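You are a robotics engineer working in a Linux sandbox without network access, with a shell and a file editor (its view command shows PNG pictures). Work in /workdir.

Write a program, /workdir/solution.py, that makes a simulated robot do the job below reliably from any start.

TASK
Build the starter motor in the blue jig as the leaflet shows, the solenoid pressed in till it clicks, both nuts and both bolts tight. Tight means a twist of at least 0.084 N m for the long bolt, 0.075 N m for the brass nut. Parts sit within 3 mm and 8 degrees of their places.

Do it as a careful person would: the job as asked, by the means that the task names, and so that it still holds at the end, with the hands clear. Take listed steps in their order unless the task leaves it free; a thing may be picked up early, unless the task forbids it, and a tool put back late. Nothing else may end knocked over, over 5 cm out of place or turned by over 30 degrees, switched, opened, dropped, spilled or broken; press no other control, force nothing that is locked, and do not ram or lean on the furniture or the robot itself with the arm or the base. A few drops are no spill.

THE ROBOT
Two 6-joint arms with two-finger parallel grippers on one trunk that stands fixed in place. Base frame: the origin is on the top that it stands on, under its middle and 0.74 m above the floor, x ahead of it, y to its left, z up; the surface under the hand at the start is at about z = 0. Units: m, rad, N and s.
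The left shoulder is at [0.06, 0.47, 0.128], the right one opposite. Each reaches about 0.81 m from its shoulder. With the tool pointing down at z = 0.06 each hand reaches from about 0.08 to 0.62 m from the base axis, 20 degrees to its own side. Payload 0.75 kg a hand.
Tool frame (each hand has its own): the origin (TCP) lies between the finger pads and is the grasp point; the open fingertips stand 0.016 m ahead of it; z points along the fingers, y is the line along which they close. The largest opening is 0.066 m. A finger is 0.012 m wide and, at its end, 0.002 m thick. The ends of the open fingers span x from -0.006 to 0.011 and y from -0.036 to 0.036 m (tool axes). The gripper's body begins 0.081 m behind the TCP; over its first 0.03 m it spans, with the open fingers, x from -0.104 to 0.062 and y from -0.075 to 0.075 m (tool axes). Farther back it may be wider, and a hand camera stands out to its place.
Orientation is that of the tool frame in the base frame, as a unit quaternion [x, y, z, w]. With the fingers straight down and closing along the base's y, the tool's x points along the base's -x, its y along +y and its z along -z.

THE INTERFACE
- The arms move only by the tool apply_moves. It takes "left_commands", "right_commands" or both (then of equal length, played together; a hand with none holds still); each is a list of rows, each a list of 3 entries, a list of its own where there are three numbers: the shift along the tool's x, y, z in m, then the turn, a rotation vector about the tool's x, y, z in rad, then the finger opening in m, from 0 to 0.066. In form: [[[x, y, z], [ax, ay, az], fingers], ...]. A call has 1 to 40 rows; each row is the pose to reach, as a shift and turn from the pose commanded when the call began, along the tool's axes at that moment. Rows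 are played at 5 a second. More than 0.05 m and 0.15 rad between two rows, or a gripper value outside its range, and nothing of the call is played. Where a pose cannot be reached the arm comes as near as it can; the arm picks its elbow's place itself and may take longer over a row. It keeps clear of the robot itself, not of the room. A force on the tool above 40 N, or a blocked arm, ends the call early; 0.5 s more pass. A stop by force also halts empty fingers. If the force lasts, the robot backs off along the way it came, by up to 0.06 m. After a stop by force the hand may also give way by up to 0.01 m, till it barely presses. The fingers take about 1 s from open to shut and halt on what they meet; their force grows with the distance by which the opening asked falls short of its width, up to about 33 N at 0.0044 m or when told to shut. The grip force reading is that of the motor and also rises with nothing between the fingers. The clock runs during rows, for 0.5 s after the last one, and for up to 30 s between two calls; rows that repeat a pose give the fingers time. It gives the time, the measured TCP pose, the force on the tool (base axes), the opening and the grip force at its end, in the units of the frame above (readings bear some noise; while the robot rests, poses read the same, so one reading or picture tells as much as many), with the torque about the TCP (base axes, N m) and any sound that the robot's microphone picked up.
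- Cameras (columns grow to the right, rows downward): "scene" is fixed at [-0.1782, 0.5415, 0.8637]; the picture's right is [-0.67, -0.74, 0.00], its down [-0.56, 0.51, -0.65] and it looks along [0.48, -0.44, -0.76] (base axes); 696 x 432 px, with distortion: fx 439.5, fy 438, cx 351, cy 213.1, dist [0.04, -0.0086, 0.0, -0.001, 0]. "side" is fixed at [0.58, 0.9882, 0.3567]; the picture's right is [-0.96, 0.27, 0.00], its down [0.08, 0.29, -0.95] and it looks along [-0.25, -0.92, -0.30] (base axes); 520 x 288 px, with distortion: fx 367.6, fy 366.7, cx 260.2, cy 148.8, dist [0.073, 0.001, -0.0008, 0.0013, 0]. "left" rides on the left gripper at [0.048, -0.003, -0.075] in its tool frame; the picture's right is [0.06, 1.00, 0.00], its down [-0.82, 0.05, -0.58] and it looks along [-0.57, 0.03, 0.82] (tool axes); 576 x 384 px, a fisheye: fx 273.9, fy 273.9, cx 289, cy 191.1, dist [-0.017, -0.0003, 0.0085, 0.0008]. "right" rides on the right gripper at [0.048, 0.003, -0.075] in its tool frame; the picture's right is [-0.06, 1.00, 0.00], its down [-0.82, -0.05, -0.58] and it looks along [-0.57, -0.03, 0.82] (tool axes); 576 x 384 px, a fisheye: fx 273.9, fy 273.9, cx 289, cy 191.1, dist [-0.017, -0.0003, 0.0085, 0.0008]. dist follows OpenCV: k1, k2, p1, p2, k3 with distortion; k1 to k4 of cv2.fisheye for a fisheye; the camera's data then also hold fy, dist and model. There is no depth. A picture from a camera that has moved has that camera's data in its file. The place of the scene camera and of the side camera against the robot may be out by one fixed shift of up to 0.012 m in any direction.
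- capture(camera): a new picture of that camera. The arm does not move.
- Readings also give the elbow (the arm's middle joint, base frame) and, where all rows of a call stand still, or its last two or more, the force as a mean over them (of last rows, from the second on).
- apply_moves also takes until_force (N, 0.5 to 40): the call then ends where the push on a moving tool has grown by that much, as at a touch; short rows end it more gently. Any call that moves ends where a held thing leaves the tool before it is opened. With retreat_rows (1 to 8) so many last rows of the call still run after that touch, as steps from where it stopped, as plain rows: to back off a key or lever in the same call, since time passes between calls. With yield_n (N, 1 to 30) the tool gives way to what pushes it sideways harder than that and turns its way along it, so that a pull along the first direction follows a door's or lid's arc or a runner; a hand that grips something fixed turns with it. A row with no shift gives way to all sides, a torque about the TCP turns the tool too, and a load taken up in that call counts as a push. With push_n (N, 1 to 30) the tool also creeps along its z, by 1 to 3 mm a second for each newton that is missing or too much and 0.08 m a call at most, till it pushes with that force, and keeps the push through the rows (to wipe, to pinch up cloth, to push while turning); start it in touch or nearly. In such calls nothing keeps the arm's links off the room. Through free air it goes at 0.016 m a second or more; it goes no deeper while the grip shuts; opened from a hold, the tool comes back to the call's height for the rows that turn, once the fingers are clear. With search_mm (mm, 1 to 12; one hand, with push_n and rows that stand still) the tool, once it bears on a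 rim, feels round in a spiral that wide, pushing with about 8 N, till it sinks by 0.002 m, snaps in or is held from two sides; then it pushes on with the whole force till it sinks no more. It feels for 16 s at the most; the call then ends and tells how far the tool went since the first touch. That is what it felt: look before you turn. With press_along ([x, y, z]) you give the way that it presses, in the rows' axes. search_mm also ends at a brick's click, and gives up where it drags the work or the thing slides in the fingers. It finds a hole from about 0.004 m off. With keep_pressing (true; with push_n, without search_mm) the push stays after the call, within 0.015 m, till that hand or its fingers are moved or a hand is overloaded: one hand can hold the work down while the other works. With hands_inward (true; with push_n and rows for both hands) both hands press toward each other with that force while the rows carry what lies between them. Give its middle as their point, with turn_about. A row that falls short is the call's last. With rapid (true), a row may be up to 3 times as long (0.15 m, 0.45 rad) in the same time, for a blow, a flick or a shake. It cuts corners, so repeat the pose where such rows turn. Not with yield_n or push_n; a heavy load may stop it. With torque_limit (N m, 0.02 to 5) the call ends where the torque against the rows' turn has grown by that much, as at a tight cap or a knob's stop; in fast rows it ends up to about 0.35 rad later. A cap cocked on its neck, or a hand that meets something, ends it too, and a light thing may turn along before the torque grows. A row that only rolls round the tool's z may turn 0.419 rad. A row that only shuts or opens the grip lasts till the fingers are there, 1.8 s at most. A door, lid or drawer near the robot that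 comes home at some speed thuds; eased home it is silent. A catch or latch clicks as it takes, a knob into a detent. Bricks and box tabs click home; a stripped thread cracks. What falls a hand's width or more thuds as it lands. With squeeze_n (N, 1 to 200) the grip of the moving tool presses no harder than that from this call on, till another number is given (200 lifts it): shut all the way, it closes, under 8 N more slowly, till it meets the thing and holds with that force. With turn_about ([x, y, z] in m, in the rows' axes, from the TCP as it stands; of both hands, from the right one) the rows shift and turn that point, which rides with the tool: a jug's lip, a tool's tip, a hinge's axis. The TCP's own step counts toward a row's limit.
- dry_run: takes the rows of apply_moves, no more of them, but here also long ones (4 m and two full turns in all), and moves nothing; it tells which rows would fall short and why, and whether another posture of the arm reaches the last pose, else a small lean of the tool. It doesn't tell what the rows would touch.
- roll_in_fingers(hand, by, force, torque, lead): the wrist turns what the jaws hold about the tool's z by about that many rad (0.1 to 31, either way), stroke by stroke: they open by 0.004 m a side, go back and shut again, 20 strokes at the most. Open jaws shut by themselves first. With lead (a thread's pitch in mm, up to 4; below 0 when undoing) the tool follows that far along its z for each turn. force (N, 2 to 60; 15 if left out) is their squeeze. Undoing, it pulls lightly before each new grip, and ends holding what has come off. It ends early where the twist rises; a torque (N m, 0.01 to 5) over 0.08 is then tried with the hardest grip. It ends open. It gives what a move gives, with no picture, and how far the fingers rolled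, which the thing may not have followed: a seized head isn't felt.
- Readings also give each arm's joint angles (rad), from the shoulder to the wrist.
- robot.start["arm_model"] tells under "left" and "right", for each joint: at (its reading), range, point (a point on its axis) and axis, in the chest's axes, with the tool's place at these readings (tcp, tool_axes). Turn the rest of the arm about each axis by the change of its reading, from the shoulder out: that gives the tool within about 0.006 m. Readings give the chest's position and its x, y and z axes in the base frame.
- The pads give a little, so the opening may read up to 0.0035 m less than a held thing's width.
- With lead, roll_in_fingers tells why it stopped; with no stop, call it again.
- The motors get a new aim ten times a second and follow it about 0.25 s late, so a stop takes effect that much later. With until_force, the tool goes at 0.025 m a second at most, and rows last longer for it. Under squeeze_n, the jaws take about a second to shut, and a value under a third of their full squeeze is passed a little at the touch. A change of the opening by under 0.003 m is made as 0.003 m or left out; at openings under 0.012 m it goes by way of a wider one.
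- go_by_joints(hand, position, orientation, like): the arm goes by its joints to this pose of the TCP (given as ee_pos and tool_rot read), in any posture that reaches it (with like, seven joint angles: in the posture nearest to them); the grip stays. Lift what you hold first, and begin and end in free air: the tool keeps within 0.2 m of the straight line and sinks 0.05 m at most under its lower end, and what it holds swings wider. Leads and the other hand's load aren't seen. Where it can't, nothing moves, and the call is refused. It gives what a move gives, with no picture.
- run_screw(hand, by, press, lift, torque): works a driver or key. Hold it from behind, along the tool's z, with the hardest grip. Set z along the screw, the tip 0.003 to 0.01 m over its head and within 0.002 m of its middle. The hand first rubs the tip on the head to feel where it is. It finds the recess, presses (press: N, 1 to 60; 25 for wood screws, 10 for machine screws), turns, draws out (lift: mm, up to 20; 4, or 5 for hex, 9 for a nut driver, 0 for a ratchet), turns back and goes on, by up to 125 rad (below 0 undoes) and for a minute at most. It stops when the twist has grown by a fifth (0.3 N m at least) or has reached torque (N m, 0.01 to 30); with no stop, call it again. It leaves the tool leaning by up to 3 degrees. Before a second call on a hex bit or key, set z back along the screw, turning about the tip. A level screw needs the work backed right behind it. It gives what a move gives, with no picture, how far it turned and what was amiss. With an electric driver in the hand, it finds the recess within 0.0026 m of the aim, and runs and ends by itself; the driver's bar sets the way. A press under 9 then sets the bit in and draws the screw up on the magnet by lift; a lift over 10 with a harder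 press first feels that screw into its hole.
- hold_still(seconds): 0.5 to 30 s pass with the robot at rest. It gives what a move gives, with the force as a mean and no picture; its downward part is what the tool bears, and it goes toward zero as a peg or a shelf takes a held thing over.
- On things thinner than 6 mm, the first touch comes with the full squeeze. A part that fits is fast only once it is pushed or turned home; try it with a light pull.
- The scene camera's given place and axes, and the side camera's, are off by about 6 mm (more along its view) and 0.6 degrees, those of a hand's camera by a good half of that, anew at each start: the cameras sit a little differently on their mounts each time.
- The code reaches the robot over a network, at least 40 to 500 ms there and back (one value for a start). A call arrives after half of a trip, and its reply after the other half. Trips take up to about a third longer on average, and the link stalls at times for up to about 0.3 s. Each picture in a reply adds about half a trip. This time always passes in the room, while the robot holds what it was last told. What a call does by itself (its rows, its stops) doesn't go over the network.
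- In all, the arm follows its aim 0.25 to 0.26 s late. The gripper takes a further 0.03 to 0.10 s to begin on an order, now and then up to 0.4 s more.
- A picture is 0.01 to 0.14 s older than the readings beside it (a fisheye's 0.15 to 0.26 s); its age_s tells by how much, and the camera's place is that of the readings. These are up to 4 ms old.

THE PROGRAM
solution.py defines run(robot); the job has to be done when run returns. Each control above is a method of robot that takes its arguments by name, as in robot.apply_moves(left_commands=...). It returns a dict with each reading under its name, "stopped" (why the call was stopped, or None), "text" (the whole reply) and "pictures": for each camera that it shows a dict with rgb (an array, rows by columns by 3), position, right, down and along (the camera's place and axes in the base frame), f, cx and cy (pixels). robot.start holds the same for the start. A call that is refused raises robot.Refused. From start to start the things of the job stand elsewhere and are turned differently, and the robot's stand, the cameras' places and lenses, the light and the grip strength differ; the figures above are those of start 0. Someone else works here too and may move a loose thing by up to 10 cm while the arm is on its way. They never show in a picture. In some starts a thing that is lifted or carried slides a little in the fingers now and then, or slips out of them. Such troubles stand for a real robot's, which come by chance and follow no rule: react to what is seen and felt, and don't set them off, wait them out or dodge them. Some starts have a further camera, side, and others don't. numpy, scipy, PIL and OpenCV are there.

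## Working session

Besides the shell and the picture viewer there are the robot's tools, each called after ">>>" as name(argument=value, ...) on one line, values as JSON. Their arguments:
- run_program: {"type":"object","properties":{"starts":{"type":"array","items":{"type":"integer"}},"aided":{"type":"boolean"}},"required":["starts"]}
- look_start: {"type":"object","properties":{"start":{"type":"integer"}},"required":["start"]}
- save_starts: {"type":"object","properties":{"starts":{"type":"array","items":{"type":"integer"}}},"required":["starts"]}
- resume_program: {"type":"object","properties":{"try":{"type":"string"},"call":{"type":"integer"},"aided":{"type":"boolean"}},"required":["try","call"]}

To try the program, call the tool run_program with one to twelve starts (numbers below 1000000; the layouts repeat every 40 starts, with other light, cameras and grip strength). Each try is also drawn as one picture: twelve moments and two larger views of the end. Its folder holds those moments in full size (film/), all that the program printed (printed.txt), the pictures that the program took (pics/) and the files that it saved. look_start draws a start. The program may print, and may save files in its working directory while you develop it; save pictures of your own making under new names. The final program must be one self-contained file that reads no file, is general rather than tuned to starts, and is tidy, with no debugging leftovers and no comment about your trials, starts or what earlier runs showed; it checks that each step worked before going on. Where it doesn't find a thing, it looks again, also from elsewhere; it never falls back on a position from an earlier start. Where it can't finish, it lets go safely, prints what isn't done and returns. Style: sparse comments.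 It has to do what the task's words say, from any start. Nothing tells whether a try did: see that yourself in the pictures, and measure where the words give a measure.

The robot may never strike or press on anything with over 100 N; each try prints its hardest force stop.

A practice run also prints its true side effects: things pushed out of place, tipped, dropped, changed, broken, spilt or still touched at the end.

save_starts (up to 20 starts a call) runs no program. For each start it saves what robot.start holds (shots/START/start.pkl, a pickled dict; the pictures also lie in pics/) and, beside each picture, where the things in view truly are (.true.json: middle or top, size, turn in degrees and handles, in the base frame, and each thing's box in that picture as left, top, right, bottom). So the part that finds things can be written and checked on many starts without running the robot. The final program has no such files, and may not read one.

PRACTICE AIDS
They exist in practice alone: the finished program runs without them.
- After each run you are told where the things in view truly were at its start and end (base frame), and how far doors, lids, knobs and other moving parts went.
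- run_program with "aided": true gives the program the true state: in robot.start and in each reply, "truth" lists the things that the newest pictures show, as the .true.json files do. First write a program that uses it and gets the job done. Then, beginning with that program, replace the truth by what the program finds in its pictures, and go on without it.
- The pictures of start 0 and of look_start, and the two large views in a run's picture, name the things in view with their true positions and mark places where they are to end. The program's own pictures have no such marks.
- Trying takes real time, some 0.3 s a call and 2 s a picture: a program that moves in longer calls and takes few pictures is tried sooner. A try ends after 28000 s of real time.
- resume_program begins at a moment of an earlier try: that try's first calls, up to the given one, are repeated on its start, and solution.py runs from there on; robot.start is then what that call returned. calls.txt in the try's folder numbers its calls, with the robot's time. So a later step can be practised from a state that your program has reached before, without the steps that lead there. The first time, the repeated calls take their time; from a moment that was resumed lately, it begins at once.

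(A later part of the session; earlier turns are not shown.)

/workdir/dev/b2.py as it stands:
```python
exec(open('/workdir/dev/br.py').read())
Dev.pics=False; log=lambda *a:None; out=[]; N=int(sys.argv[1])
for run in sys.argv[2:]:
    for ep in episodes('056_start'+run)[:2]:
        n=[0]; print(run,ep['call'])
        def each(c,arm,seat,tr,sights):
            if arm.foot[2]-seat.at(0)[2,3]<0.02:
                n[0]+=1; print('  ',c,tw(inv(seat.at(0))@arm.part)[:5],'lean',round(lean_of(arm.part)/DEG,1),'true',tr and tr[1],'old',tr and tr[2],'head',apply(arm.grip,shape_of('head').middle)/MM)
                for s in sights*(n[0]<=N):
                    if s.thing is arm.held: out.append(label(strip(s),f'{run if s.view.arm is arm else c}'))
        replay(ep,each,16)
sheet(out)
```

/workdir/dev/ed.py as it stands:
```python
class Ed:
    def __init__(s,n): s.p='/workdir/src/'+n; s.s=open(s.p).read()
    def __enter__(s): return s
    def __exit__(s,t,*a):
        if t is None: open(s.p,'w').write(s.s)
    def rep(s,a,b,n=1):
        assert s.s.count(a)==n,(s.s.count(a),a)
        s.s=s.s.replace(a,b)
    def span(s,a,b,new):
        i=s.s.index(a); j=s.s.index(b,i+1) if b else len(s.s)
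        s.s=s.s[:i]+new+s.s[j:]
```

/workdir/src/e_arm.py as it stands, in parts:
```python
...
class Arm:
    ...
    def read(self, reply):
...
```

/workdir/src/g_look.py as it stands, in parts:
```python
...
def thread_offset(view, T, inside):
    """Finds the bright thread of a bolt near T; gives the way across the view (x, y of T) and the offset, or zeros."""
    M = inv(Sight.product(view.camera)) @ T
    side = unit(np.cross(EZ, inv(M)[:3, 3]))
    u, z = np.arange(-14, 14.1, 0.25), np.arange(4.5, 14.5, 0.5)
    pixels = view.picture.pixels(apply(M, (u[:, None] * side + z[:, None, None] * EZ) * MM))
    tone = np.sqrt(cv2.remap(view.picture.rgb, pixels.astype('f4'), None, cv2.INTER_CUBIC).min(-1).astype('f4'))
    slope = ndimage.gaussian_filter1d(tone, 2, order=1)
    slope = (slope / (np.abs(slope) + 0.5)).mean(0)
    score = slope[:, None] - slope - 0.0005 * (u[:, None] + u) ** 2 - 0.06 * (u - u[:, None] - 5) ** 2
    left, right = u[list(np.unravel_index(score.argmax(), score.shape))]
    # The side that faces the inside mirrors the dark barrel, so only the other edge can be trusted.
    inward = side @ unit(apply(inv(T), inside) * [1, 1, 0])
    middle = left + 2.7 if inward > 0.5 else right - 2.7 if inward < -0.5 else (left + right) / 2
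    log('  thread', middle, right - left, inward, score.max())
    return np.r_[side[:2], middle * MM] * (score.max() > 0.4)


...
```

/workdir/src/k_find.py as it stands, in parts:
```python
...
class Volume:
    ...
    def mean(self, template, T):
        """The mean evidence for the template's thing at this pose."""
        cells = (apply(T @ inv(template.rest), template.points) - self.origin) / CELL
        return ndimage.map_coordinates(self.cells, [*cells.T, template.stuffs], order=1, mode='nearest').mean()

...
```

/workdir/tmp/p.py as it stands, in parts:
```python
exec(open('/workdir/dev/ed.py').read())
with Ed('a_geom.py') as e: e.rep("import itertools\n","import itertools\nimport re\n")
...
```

View /workdir/tmp/o.png

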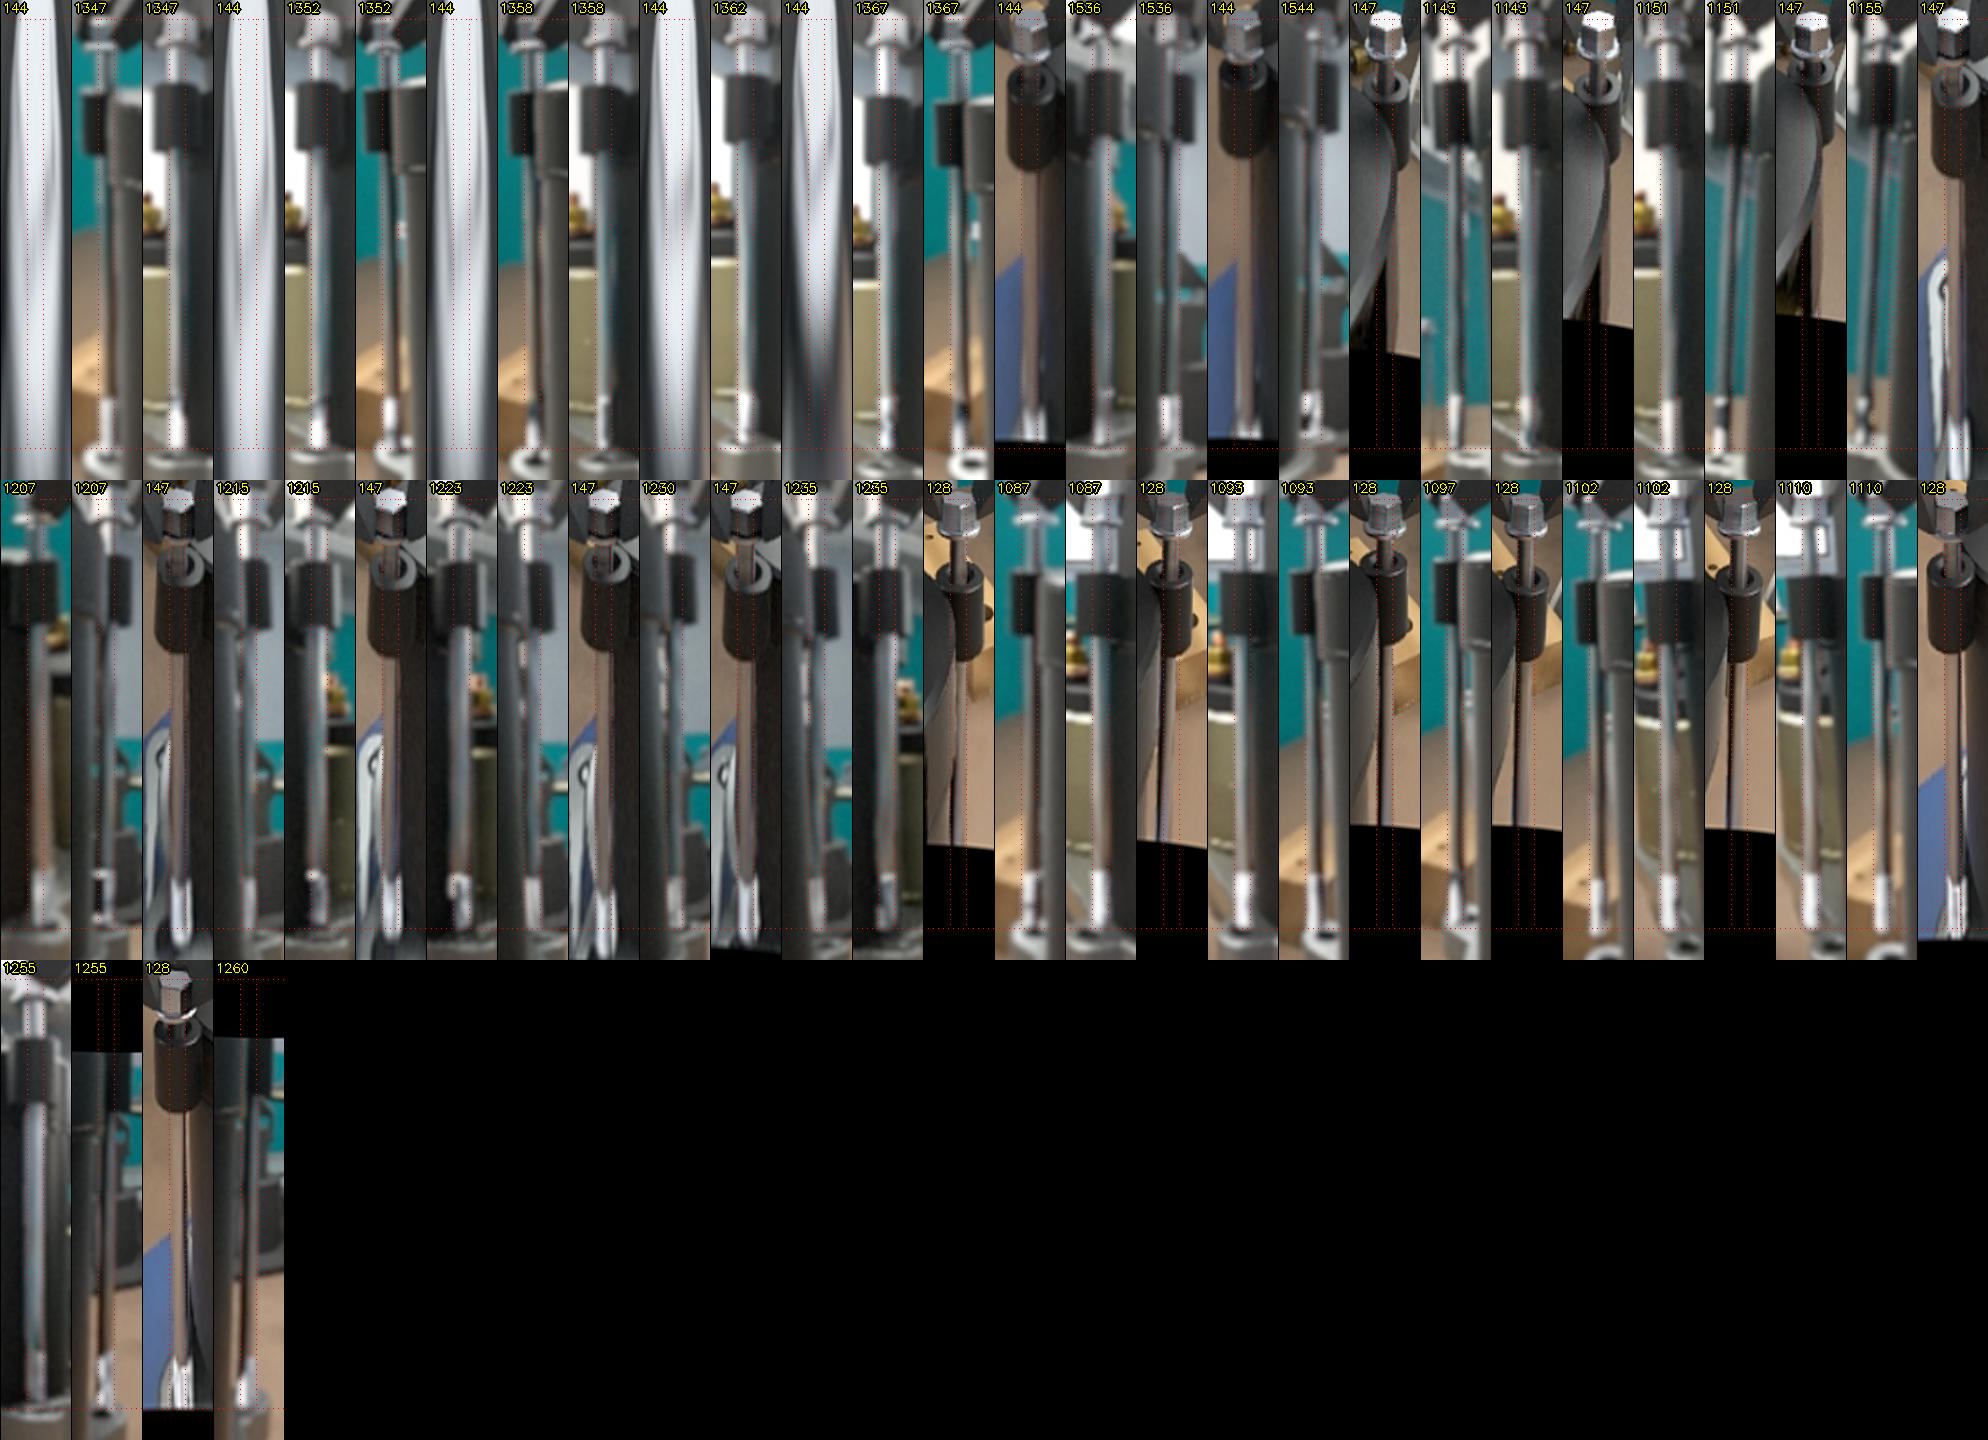

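```bash
cd /workdir; python3 - <<'E'
exec(open('/workdir/dev/ed.py').read())
with Ed('g_look.py') as e:
    e.rep("np.arange(4.5, 14.5, 0.5)\n","np.r_[4.5:16:0.5, 18.5:25:0.5]\n")
    e.span("    slope = (slope / (np.abs(slope) + 0.5)).mean(0)","    left, right = u[",'''    slope = slope / (np.abs(slope) + 0.5)
    thread, shank = (rows.mean(0)[:, None] - rows.mean(0) for rows in (slope[z < 17], slope[z > 17]))
    score = thread - 0.35 * np.maximum(shank, 0) - 0.0005 * (u[:, None] + u) ** 2 - 0.06 * (u - u[:, None] - 5) ** 2
''')
    e.rep("(score.max() > 0.4)","(score.max() > 0.3)")
E
python3 dev/b2.py 4 147 132 148 157 158 | cut -c1-90
```

```text
147 1092
   1143 [-3.5  3.5  6.8  1.5  2.7] lean 3.3 true 4 old 3.1 head [ 5.5  0.2 13.9]
   1151 [ 5.5 -4.8  6.8 -1.2 -3.4] lean 3.3 true 1 old 0.2 head [ 4.8 -0.  15.3]
   1155 [ 5.4 -4.7  0.9 -1.3 -3.5] lean 3.7 true 0 old 0.7 head [ 4.4  0.2 15.5]
147 1160
   1207 [-3.3  1.2  4.4  0.2  0.8] lean 1.7 true 1 old 2.3 head [-1.1 -0.1 17.7]
   1215 [ 3.1  2.6  6.5  2.3 -1.1] lean 2.5 true 3 old 0.7 head [-0.   0.1 15.6]
   1223 [ 2.4  2.4  7.3  2.  -0.9] lean 2.0 true 3 old 0.1 head [ 0.2 -0.1 15.1]
   1230 [-0.4  3.8  4.8  2.2  0.5] lean 2.3 true 3 old 0.7 head [-0.  -0.  15.3]
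   1235 [1.7 2.5 9.2 2.3 0. ] lean 2.2 true 3 old 0.4 head [ 0.2  0.1 14.8]
   1242 [0.  3.4 6.1 2.5 1.5] lean 2.3 true 3 old 1.5 head [ 0.6 -0.  14.2]
   1247 [ 2.3  1.8 10.5  2.5  0.4] lean 2.2 true 3 old 0.1 head [ 0.9  0.1 13.5]
   1259 [1.  3.5 6.  2.9 1.1] lean 2.8 true 4 old 1.5 head [ 0.5  0.1 14.1]
   1264 [-2.1  4.7  9.4  3.1  3.1] lean 4.2 true 4 old 2.9 head [ 0.7  0.  13.9]
   1272 [-0.2  3.2  9.2  2.5  1.3] lean 2.6 true 3 old 0.9 head [ 0.3  0.  14.7]
   1280 [0.1 3.  8.7 2.4 1.2] lean 2.6 true 3 old 1.0 head [ 0.3 -0.  14.7]
   1291 [0.2 3.1 6.3 2.7 1.4] lean 2.5 true 4 old 2.1 head [ 0.3 -0.1 14.4]
   1296 [0.  1.4 8.6 1.8 1. ] lean 1.7 true 3 old 1.3 head [ 0.2 -0.  14.8]
132 1473
   1521 [ 5.3  5.1 11.9  2.4 -1.9] lean 2.4 true 2 old 1.4 head [-3.4 -0.3 12.2]
   1527 [ 4.9  6.2 11.9  3.1 -1.2] lean 3.0 true 2 old 1.1 head [-2.3 -0.4 10.3]
   1535 [ 3.   5.1 10.   2.6 -0.3] lean 2.8 true 1 old 0.4 head [-3.5 -0.1 12.2]
   1542 [-4.2  1.9  4.1  0.9  2. ] lean 1.7 true 1 old 0.5 head [-6.  -0.3 16.1]
   1547 [-2.   0.3 10.2  0.3  1.3] lean 0.9 true 1 old 0.4 head [-6.4 -0.2 17.1]
   1555 [ 1.2  0.   0.6  0.  -0. ] lean 0.3 true 0 old 1.2 head [-6.  -0.1 16.1]
148 976
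   1040 [ 0.4  1.   5.4 -0.7 -1.2] lean 0.8 true 1 old 1.2 head [-0.4 -0.3 19.1]
   1048 [-4.   2.3  6.4  2.7 -2. ] lean 2.0 true 2 old 0.5 head [-0.6 -0.3 19.6]
   1052 [-6.1  5.6  3.6  4.3 -3.4] lean 2.8 true 1 old 1.4 head [-1.1 -0.1 18.3]
   1057 [ 3.3 -3.3  9.1 -1.6  2. ] lean 2.7 true 0 old 1.4 head [ 0.1 -0.2 18.2]
   1062 [-1.9  1.1  3.8  2.2 -0.6] lean 0.8 true 1 old 0.5 head [-0.6  0.6 17.9]
   1067 [ 2.8 -1.6 10.5 -0.7  0.6] lean 1.3 true 1 old 1.6 head [-0.3  0.3 17.3]
   1074 [-4.7  5.3  7.9  5.3 -3.3] lean 3.3 true 3 old 0.5 head [-0.5  0.4 17.9]
   1083 [-6.8  1.8  3.1  6.3 -1.1] lean 2.5 true 2 old 1.7 head [-1.5 -0.1 18.8]
   1088 [ 0.5  1.9  7.9  0.2 -1.6] lean 1.2 true 1 old 0.9 head [-0.8  0.4 18. ]
   1096 [ 2.1 -2.3  6.2 -0.4  1. ] lean 1.1 true 2 old 0.1 head [-1.4  0.1 19.2]
   1105 [-6.3  1.6  3.   2.  -1.1] lean 0.9 true 1 old 4.0 head [-1.3 -0.  18.2]
148 1136
   1186 [4.2 0.8 8.7 2.1 0.4] lean 1.1 true 0 old 0.4 head [ 6.3 -0.2 16. ]
   1191 [ 3.8  1.4 -1.4  2.6  0.5] lean 1.1 true 0 old 3.3 head [ 7.3 -0.  16.1]
157 1245
   1292 [-2.6 -0.5  6.1  1.2  1.1] lean 0.4 true 1 old 1.9 head [ 5.3 -0.1 20.9]
   1298 [-4.5  1.9  6.6  3.  -0. ] lean 1.8 true 3 old 0.5 head [ 5.3 -0.1 20.7]
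   1301 [-6.8  0.8  4.1  4.2  1.5] lean 1.9 true 2 old 1.6 head [ 5.6 -0.1 20. ]
   1306 [-4.   3.8  9.7  3.7 -1. ] lean 2.2 true 3 old 1.1 head [ 5.7 -0.1 19.9]
   1314 [-3.2  5.5  6.7  2.9 -2.2] lean 2.5 true 2 old 3.1 head [ 5.6 -0.1 20.3]
   1319 [-2.3 -1.1  7.8  0.4  1.2] lean 0.8 true 1 old 1.5 head [ 5.6 -0.1 20.1]
   1323 [-1.6  8.4  3.   0.8 -4.3] lean 3.7 true 2 old 2.4 head [ 5.2 -0.3 21. ]
   1328 [ 8.8  3.8  9.7 -6.4 -3.8] lean 4.0 true 3 old 1.6 head [ 5.6 -0.1 20.3]
   1334 [ 5.5  7.1  8.  -3.6 -5.6] lean 4.3 true 4 old 0.5 head [ 5.7 -0.1 20. ]
   1339 [-2.   1.  -0.6  0.   0.1] lean 0.2 true 0 old 0.8 head [ 5.  -0.  21.3]
157 1344
   1387 [-2.5  0.2  4.3 -1.2  0.6] lean 1.3 true 0 old 0.1 head [ 2.1  0.1 16.5]
   1392 [-2.7  0.2 -1.3 -1.   0.4] lean 1.7 true 0 old 0.9 head [ 1.6  0.1 17.5]
```

View /workdir/tmp/o.png

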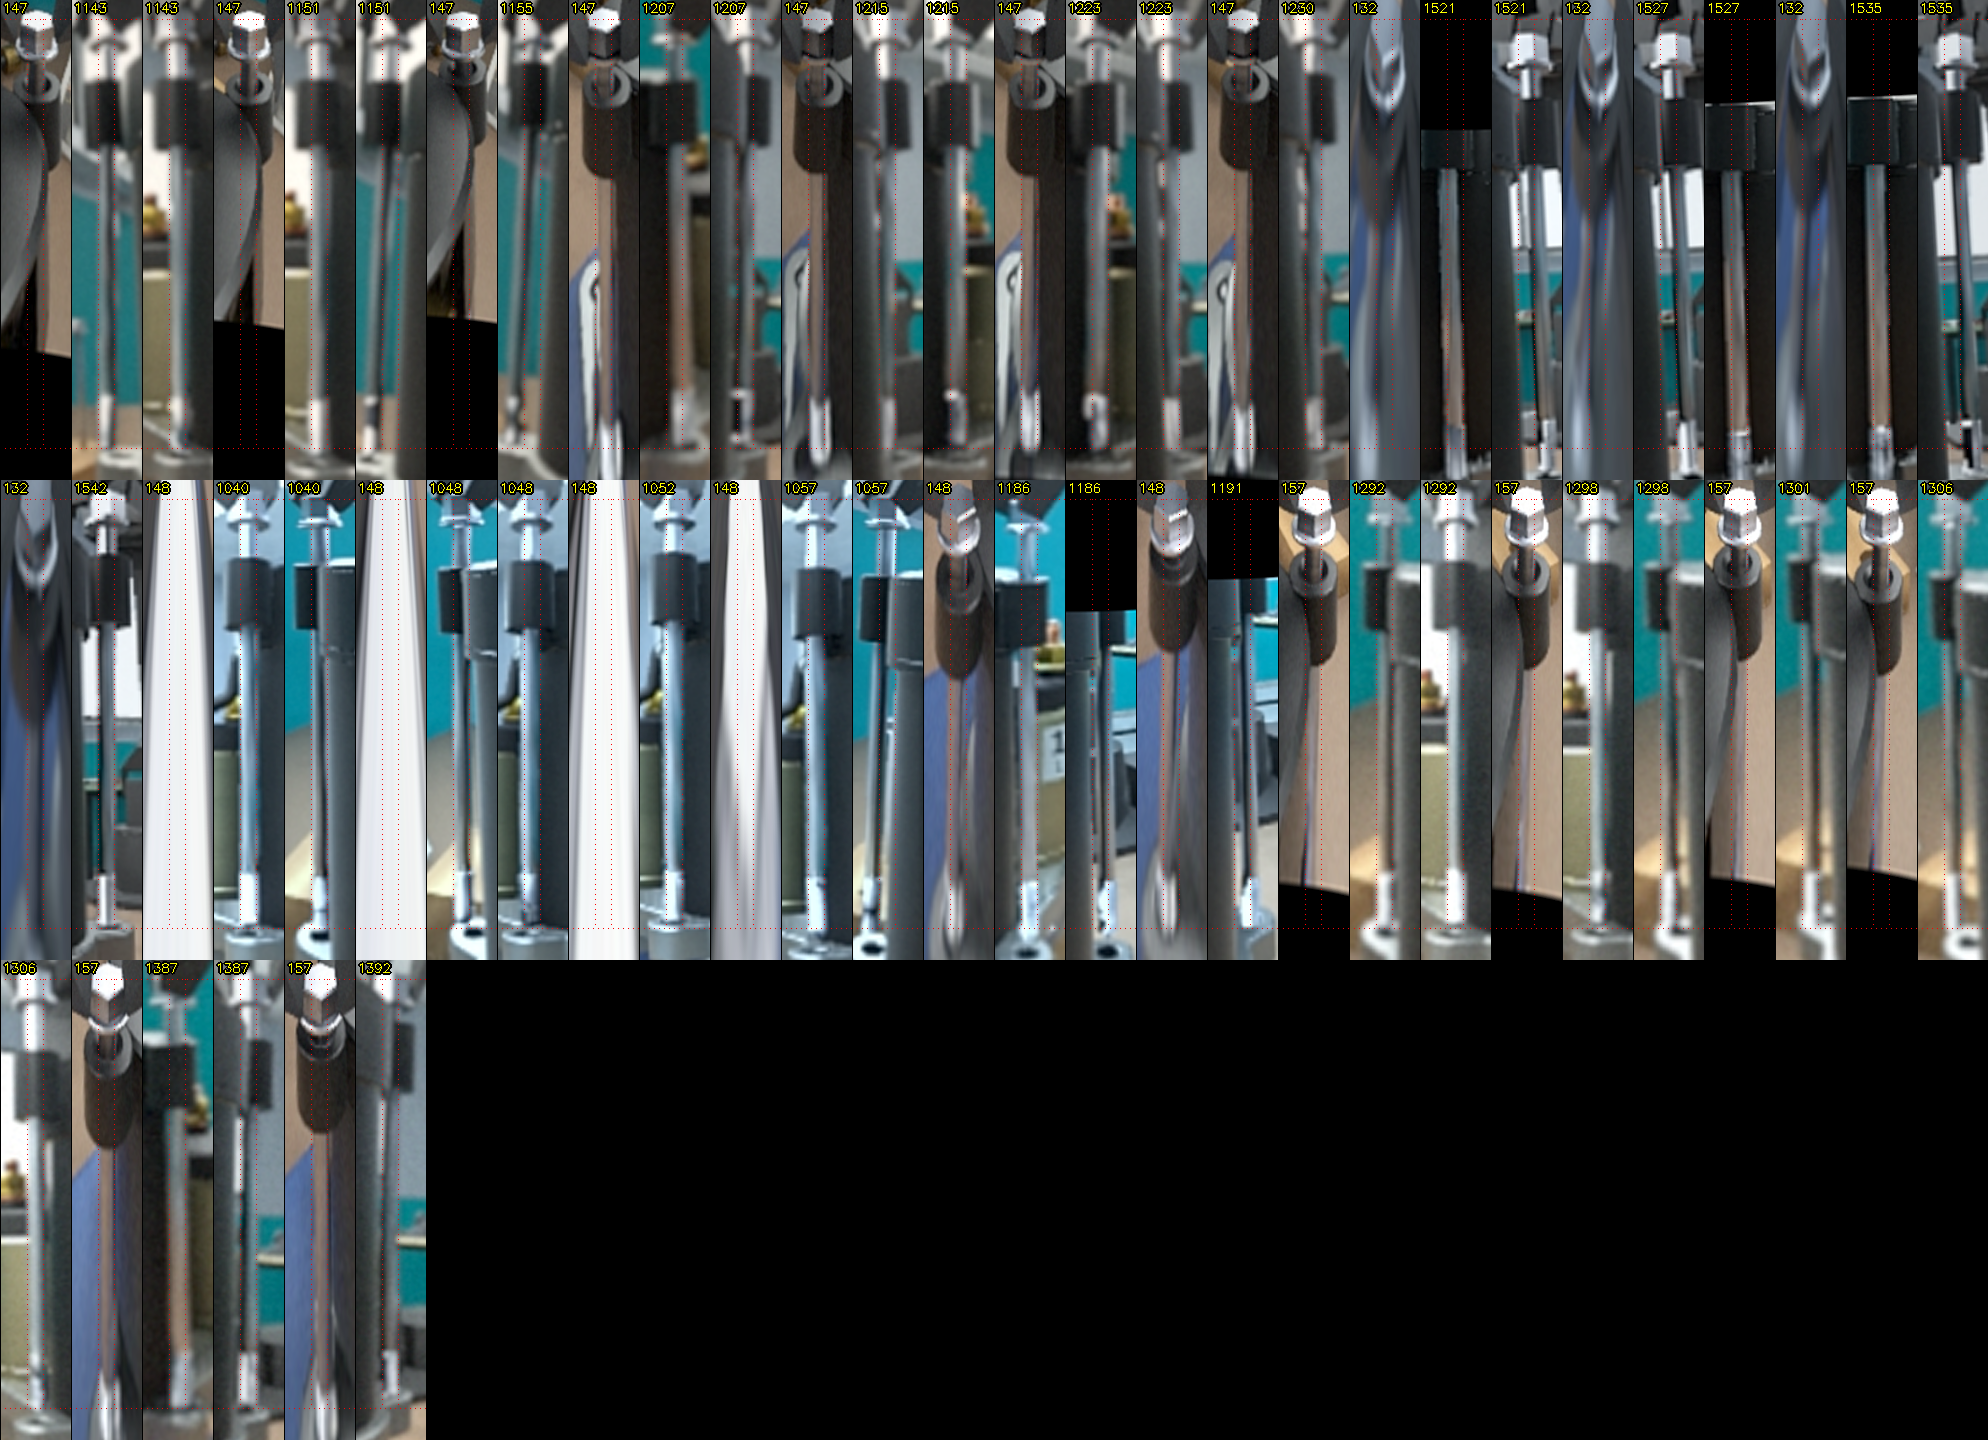

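```bash
cd /workdir; wc -l src/*; cat src/h_plan.py
```

```text
   110 src/a_geom.py
   208 src/b_solid.py
   167 src/c_models.py
   254 src/d_vision.py
   273 src/e_arm.py
   251 src/f_room.py
   171 src/g_look.py
   255 src/h_plan.py
   357 src/i_skills.py
   163 src/j_screws.py
   300 src/k_find.py
   122 src/k_survey.py
   180 src/l_job.py
  2811 total


# ---------------------------------------------------------------- choosing grasps

BACK, HOVER = 0.055, 0.018
AZIMUTHS = np.arange(0, 360, 15)
TILTS = (0, 10, 20, 30, 40, 50, 60, 75, 90)
PICKING = ((0, 0.02, 0), (0, 0.012, 0.2), (0, 0.007, 0.6), (0.002, 0.012, 1.0), (0.002, 0.007, 1.4), (0.005, 0.012, 1.8))


class Pinch:
    """A band of a part (mm) for the fingers to close on, along its y turned by one of these angles."""

    def __init__(self, low, high, width, at=(0, 0), angles=AZIMUTHS, tilt=90, cost=0.0):
        self.low, self.high, self.width, self.at = low * MM, high * MM, width * MM, np.array(at) * MM
        self.angles, self.tilt, self.cost = angles, tilt, cost

    def tool(self, tilt, flip):
        along = np.clip((self.high - self.low) / 2, 0.003, 0.008)
        height = self.low + along * np.cos(tilt) + PAD_HALF * abs(np.sin(tilt))
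        return shift(*self.at, height) @ rz(flip) @ ry(tilt) @ DOWN @ shift(-PAD, 0, along - TIP)


class Part:
    def __init__(self, weight, pinches, keyed=False, stands=True):
        self.weight, self.keyed, self.stands = weight, keyed, stands
        kinds = [(pinch, tilt, flip) for pinch in pinches for flip in ((0, np.pi) if pinch.at.any() else (0,))
                 for tilt in sorted({*TILTS, *np.negative(TILTS)}) if abs(tilt) <= pinch.tilt]
        self.pinches = [kind[0] for kind in kinds]
        self.picking = [way for way in PICKING if way[0] < pinches[0].high - pinches[0].low - 0.0035]
        self.tools = spin(2, AZIMUTHS * DEG)[:, None] @ [pinch.tool(tilt * DEG, flip) for pinch, tilt, flip in kinds]
        self.widths = np.tile([pinch.width for pinch in self.pinches], (len(AZIMUTHS), 1))
        self.merit = np.array([np.where(np.isin(AZIMUTHS, pinch.angles), -pinch.cost - abs(tilt) / 50, -np.inf)
                               for pinch, tilt, _ in kinds]).T


SIXTHS, ASKEW = range(0, 360, 60), range(15, 360, 30)
PARTS = {
    'nose': Part(3, [Pinch(55, 66.6, 18.3, (0, 39.6), [270], 30), Pinch(55, 66.6, 6.1, (0, 33.5), [45, 60, 75, 90, 105, 120, 135], 30, 0.3)], keyed=True),
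    'pinion': Part(2, [Pinch(63, 76, 25.8), Pinch(42, 56, 39.2, cost=0.5)]),
    'ring': Part(0.5, [Pinch(14, 25, 60, tilt=40)]),
    'carrier': Part(1, [Pinch(67.7, 76, 32.1, (-7.6, 0), [90, 210, 330], 50), Pinch(56, 65, 43.8, cost=0.5)], stands=False),
    'planet': Part(0.2, [Pinch(4, 12, 18, tilt=40)]),
    'bearing': Part(0.3, [Pinch(3, 10.5, 21, tilt=40)]),
    'armature': Part(4, [Pinch(91, 107, 27.8), Pinch(52, 70, 44.4, cost=0.5)], stands=False),
    'barrel': Part(5.7, [Pinch(73, 90, 2.5, (0, 31.3), tilt=40)]),
    'plunger': Part(1.3, [Pinch(29, 44, 21.8)]),
    'solenoid': Part(6, [Pinch(47, 63, 53), Pinch(38, 54, 53, cost=0.1)], keyed=True),
    'brushes': Part(0.5, [Pinch(3, 11.6, 55.6, angles=[45, 135, 225, 315], tilt=50)], keyed=True),
    'cover': Part(0.7, [Pinch(27, 37.5, 20.2, tilt=50)], keyed=True),
    'nut': Part(0.1, [Pinch(3, 9, 12.8, angles=SIXTHS, tilt=40), Pinch(3, 9, 12.8, angles=ASKEW, tilt=40, cost=0.5)]),
    'bolt': Part(0.2, [Pinch(127.5, 134, 10.4, angles=SIXTHS, tilt=50), Pinch(127.5, 134, 10.4, angles=ASKEW, tilt=50, cost=0.5)],
                 stands=False),
}


LIFT = 0.03
REGRASP = 1.5
ANCHORS = [(0.19, 0), *[(x, side * y) for x, y in ((0.2, 0.16), (0.36, 0.2), (0.32, 0.34), (0.46, 0.1), (0.48, 0.33))
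                        for side in (1, -1)]]


class Seat:
    """Where a part goes, in mm on another one: the heights at which to line it up, and how far it may slide home alone."""

    def __init__(self, name, on, place, gates, drop=0, slop=2.5, through=None, hides=()):
        self.name, self.place, self.gates = name, np.array(place) * MM, np.array(gates) * MM
        self.slop, self.hides, self.names = slop * MM, hides, (on, through or on)
        self.ways = [(height * MM, 0.006, height / 12) for height in range(0, drop + 1, 3)]
        self.on = self.socket = self.thing = self.screwing = None
        self.yaw, self.catches = 0.0, 0

    def find_in(self, room):
        self.on, self.socket = (room.named(name)[0] for name in self.names)

    def at(self, height):
        """The part's pose at this height over the seat, in line with the ear that it has to pass through."""
        T = upright(self.on.T) @ pose(self.place)
        if self.socket is not self.on:
            T = T @ between(EZ, unit(apply(inv(T) @ self.socket.T, (*self.place[:2], 0.015))))
        return T @ shift(z=height) @ rz(self.yaw)


def reachable(arm, tools, rise):
    """How easily the arm reaches these tool poses and those behind and above them: 0 at best, -inf if not at all."""
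    q = arm.solve(np.array([tools, tools @ shift(z=-BACK), shift(z=rise) @ tools]))
    reach = slack(q).min(0)
    return np.where((reach > 0.03) & (np.abs(q - q[0]).max((0, -1)) < 0.9), np.minimum(reach / 0.25 - 1, 0), -np.inf)


def rate(room, arm, tools, widths, rise, ways, skip=(), wanted=True, least=0.0003):
    """Rates tool poses, each with the best of the (height, spare opening, cost) ways that leave the hand room."""
    score = np.where(wanted, reachable(arm, tools, rise), -np.inf)
    roomy, chosen = np.full(score.shape, -np.inf), np.zeros((*score.shape, 2))
    for height, spare, cost in ways:
        for width in np.unique(widths):
            k = np.isfinite(score) & (widths == width) & (roomy < -cost)
            if k.any():
                free = np.full(k.sum(), 0.004)
                for back in (0, 0.015, 0.035, BACK):
                    live = free > least
                    if live.any():
                        q = arm.solve(shift(z=height) @ tools[k][live] @ shift(z=-back))
                        free[live] = np.minimum(free[live], room.clearance(
                            arm, q, min(width + spare, OPEN), 0.004, skip, np.zeros((0, 4)), load=False))
                merit = np.where(free > least, free / 0.004 - 1 - cost, -np.inf)
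                chosen[k] = np.where((merit > roomy[k])[:, None], (height, spare), chosen[k])
                roomy[k] = np.maximum(roomy[k], merit)
    return score + roomy, chosen


def has_room(room, arm, tool, width, ways):
    return np.isfinite(rate(room, arm, tool[None], np.array([width]), 0.01, ways, least=-0.001)[0][0])


def swing(thing, T, tools):
    """The cost of the part's weight turning it about the fingers' closing line."""
    lever = apply(T, thing.shape.centre) - (tools @ (PAD, 0, 0.01, 1))[..., :3]
    return (PARTS[thing.name].weight * (np.cross(lever, EZ) * tools[..., :3, 1]).sum(-1) / 0.06) ** 2


def roll_of(q):
    return q[..., 5] - q[..., 0]


def free_spots(room, thing, radius):
    """Places on the bench with room for the part, from one side to the other."""
    grid = np.stack(np.meshgrid(np.arange(0.14, 0.6, 0.01), np.arange(-0.45, 0.46, 0.01)), -1).reshape(-1, 2)
    taken = np.concatenate([apply(t.T, t.shape.skin[:400])[:, :2] for t in room.things if t is not thing])
    free = np.minimum(cKDTree(taken).query(grid)[0],
                      (np.linalg.norm(grid[:, None] - room.posts[:, :2], axis=-1) - room.posts[:, 3]).min(1)) - radius
    merit = np.where(free > 0.015, np.minimum(free, 0.07), -1) - 0.35 * np.linalg.norm(grid - np.array(ANCHORS)[:, None], axis=-1)
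    return thinned(grid[merit.argmax(1)], 0.05)


class Plan:
    """The ways to bring a part to its seat: at once, or by setting it down to take it anew."""

    def __init__(self, room, thing, seat):
        self.room, self.thing, self.seat, self.part = room, thing, seat, PARTS[thing.name]
        for arm in room.arms:
            arm.forget()
        seat.yaw, self.lift = 0.0, room.lift(thing)
        self.seats = np.array([rate(room, arm, seat.at(0) @ self.part.tools, self.part.widths, seat.gates[0] + HOVER, seat.ways,
                                    [thing], np.isfinite(self.part.merit) | (not self.part.keyed))[0] for arm in room.arms])
        self.seat_rolls = np.array([roll_of(arm.solve(seat.at(0) @ self.part.tools)) for arm in room.arms])
        self.rests = None

    def grasps(self, T, lift=LIFT, wanted=True, least=0.0003):
        """Rates every grasp of both arms for the part at this pose."""
        part, was = self.part, self.thing.T
        self.thing.T, held = T, [arm.held for arm in self.room.arms]
        for arm in self.room.arms:
            arm.held = None
        scores, ways = zip(*(rate(self.room, arm, T @ part.tools, part.widths, lift, part.picking,
                                  wanted=np.isfinite(part.merit) & wanted, least=least) for arm in self.room.arms))
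        for arm, thing in zip(self.room.arms, held):
            arm.held = thing
        self.thing.T = was
        return np.array(scores) - swing(self.thing, T, T @ part.tools), np.array(ways)

    def straight_in(self, T):
        """Rates every grasp for the way from this pose to the seat."""
        rolls = np.array([roll_of(arm.solve(T @ self.part.tools)) for arm in self.room.arms])
        if self.part.keyed:
            return self.part.merit + self.seats - 0.04 * (rolls - self.seat_rolls) ** 2
        return self.part.merit + (self.seats[:, None] - 0.04 * (rolls[:, :, None] - self.seat_rolls[:, None]) ** 2).max(2)

    def lay_out(self):
        """Lists poses in which to set the part down, and rates grasps there by reach alone."""
        thing, part, shape = self.thing, self.part, self.thing.shape
        attitudes = [shape.resting(EZ)] * part.stands
        up = next((-arm.grip[2, :3] for arm in self.room.arms if arm.held is thing), thing.T[2, :3])
        for up in (up, unit(up * [1, 1, 0] + 1e-3 * EX)):
            rest = shape.resting(up)
            if 1 < lean_of(rest) < 2.4 and len(attitudes) == part.stands:
                attitudes.append(rest)
        self.rests, tables = [], []
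        for rest in attitudes:
            tools = rest @ part.tools
            lowest = np.array([[(hand_points(width + 0.012)[0] @ T[2, :3]).min() + T[2, 3] for T, width in zip(*row)]
                               for row in zip(tools, part.widths)])
            k = np.isfinite(part.merit) & (lowest > -0.003)
            radius = np.linalg.norm(apply(rest, shape.skin)[:, :2], axis=1).max()
            for spot in free_spots(self.room, thing, radius):
                for yaw in np.arange(12) * np.pi / 6:
                    T, table = shift(*spot) @ rz(yaw), np.full((2, *k.shape), -np.inf, 'f4')
                    table[:, k] = [reachable(arm, T @ tools[k], LIFT) - swing(thing, rest, tools[k]) for arm in self.room.arms]
                    self.rests.append(T @ rest)
                    tables.append(table)
        self.rests, self.tables = np.array(self.rests), np.array(tables)
        self.checked = np.zeros(len(tables), bool)
        self.last_leg = np.array([(table + self.straight_in(T)).max() for T, table in zip(self.rests, tables)])

    def best_rest(self, arrival):
        """The best pose to set the part down in, given the rating of the way to each; with its rating."""
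        if self.rests is None:
            self.lay_out()
        for _ in range(12):
            onward = (self.tables + self.last_leg[:, None, None, None]).max(0) + self.part.merit - REGRASP
            score = arrival() + np.maximum(self.last_leg, (self.tables + onward).max((1, 2, 3))) - REGRASP
            n = score.argmax()
            if self.checked[n] or not np.isfinite(score[n]):
                return n, score[n]
            self.tables[n], self.checked[n] = self.grasps(self.rests[n], LIFT, np.isfinite(self.tables[n]).any(0))[0], True
            self.last_leg[n] = (self.tables[n] + self.straight_in(self.rests[n])).max()
        score = np.where(self.checked, score, -np.inf)
        return score.argmax(), score.max()

    def pick(self, failed):
        """The arm, the grasp, its (height, spare opening), and whether it leads straight to the seat."""
        picks, ways = self.grasps(self.thing.T, self.lift)
        if not np.isfinite(picks).any():
            picks, ways = self.grasps(self.thing.T, self.lift, least=-0.002)
        turns = self.part.tools[..., :3, :3]
        for arm, k in failed:
            picks[self.room.arms.index(arm)] -= 0.1 + 0.7 * np.exp(4 * ((turns * turns[k]).sum((-1, -2)) - 3))
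        score, direct = picks + self.straight_in(self.thing.T), True
        if score.max() < -REGRASP - 1 and np.isfinite(picks).any():
            n, worth = self.best_rest(lambda: (self.tables + picks + self.part.merit).max((1, 2, 3)))
            if worth > score.max():
                score, direct = picks + self.part.merit + self.tables[n], False
        if not np.isfinite(score.max()):
            self.thing.lost = True
            raise Trouble(f'no grasp was found for the {self.thing.name}')
        side, *k = np.unravel_index(score.argmax(), score.shape)
        log('plan', self.room.arms[side].name, k, direct, score.max(), self.part.merit[tuple(k)], ways[side][tuple(k)] / MM)
        return self.room.arms[side], tuple(k), ways[side][tuple(k)], direct

    def reach_with(self, arm, goals, rise, ways):
        """Rates these poses of the held part for the grip that the arm has on it."""
        tools = goals @ inv(arm.grip)
        score, chosen = rate(self.room, arm, tools, np.full(len(goals), arm.width), rise, ways)
        return score - 0.04 * (roll_of(arm.solve(tools)) - roll_of(arm.q)) ** 2, chosen

    def way_in(self, arm):
        """Turns the seat to suit the present grip; gives the (height, spare opening) to let go at, if it can be reached."""
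        seat = self.seat
        seat.yaw = 0.0
        yaws = np.zeros(1) if self.part.keyed else np.arange(48) * np.pi / 24
        score, ways = self.reach_with(arm, seat.at(0) @ spin(2, yaws), seat.gates[0] + HOVER, seat.ways)
        log('insert', score.max(), ways[score.argmax()] / MM)
        seat.yaw = yaws[score.argmax()]
        return tuple(ways[score.argmax()]) if np.isfinite(score.max()) else None

    def goal_on_bench(self, arm):
        if self.rests is None:
            self.lay_out()
        arrival, ways = self.reach_with(arm, self.rests, LIFT, [(0, 0.012, 0), (0, 0.006, 0.3), (0.004, 0.006, 1.5)])
        n, worth = self.best_rest(lambda: arrival)
        n = n if np.isfinite(worth) else arrival.argmax()
        log('rest', worth, tw(self.rests[n]), self.last_leg[n], self.checked.sum())
        if not np.isfinite(arrival[n]):
            raise Trouble(f'no place was found to set the {self.thing.name} down')
        return self.rests[n], ways[n]
```

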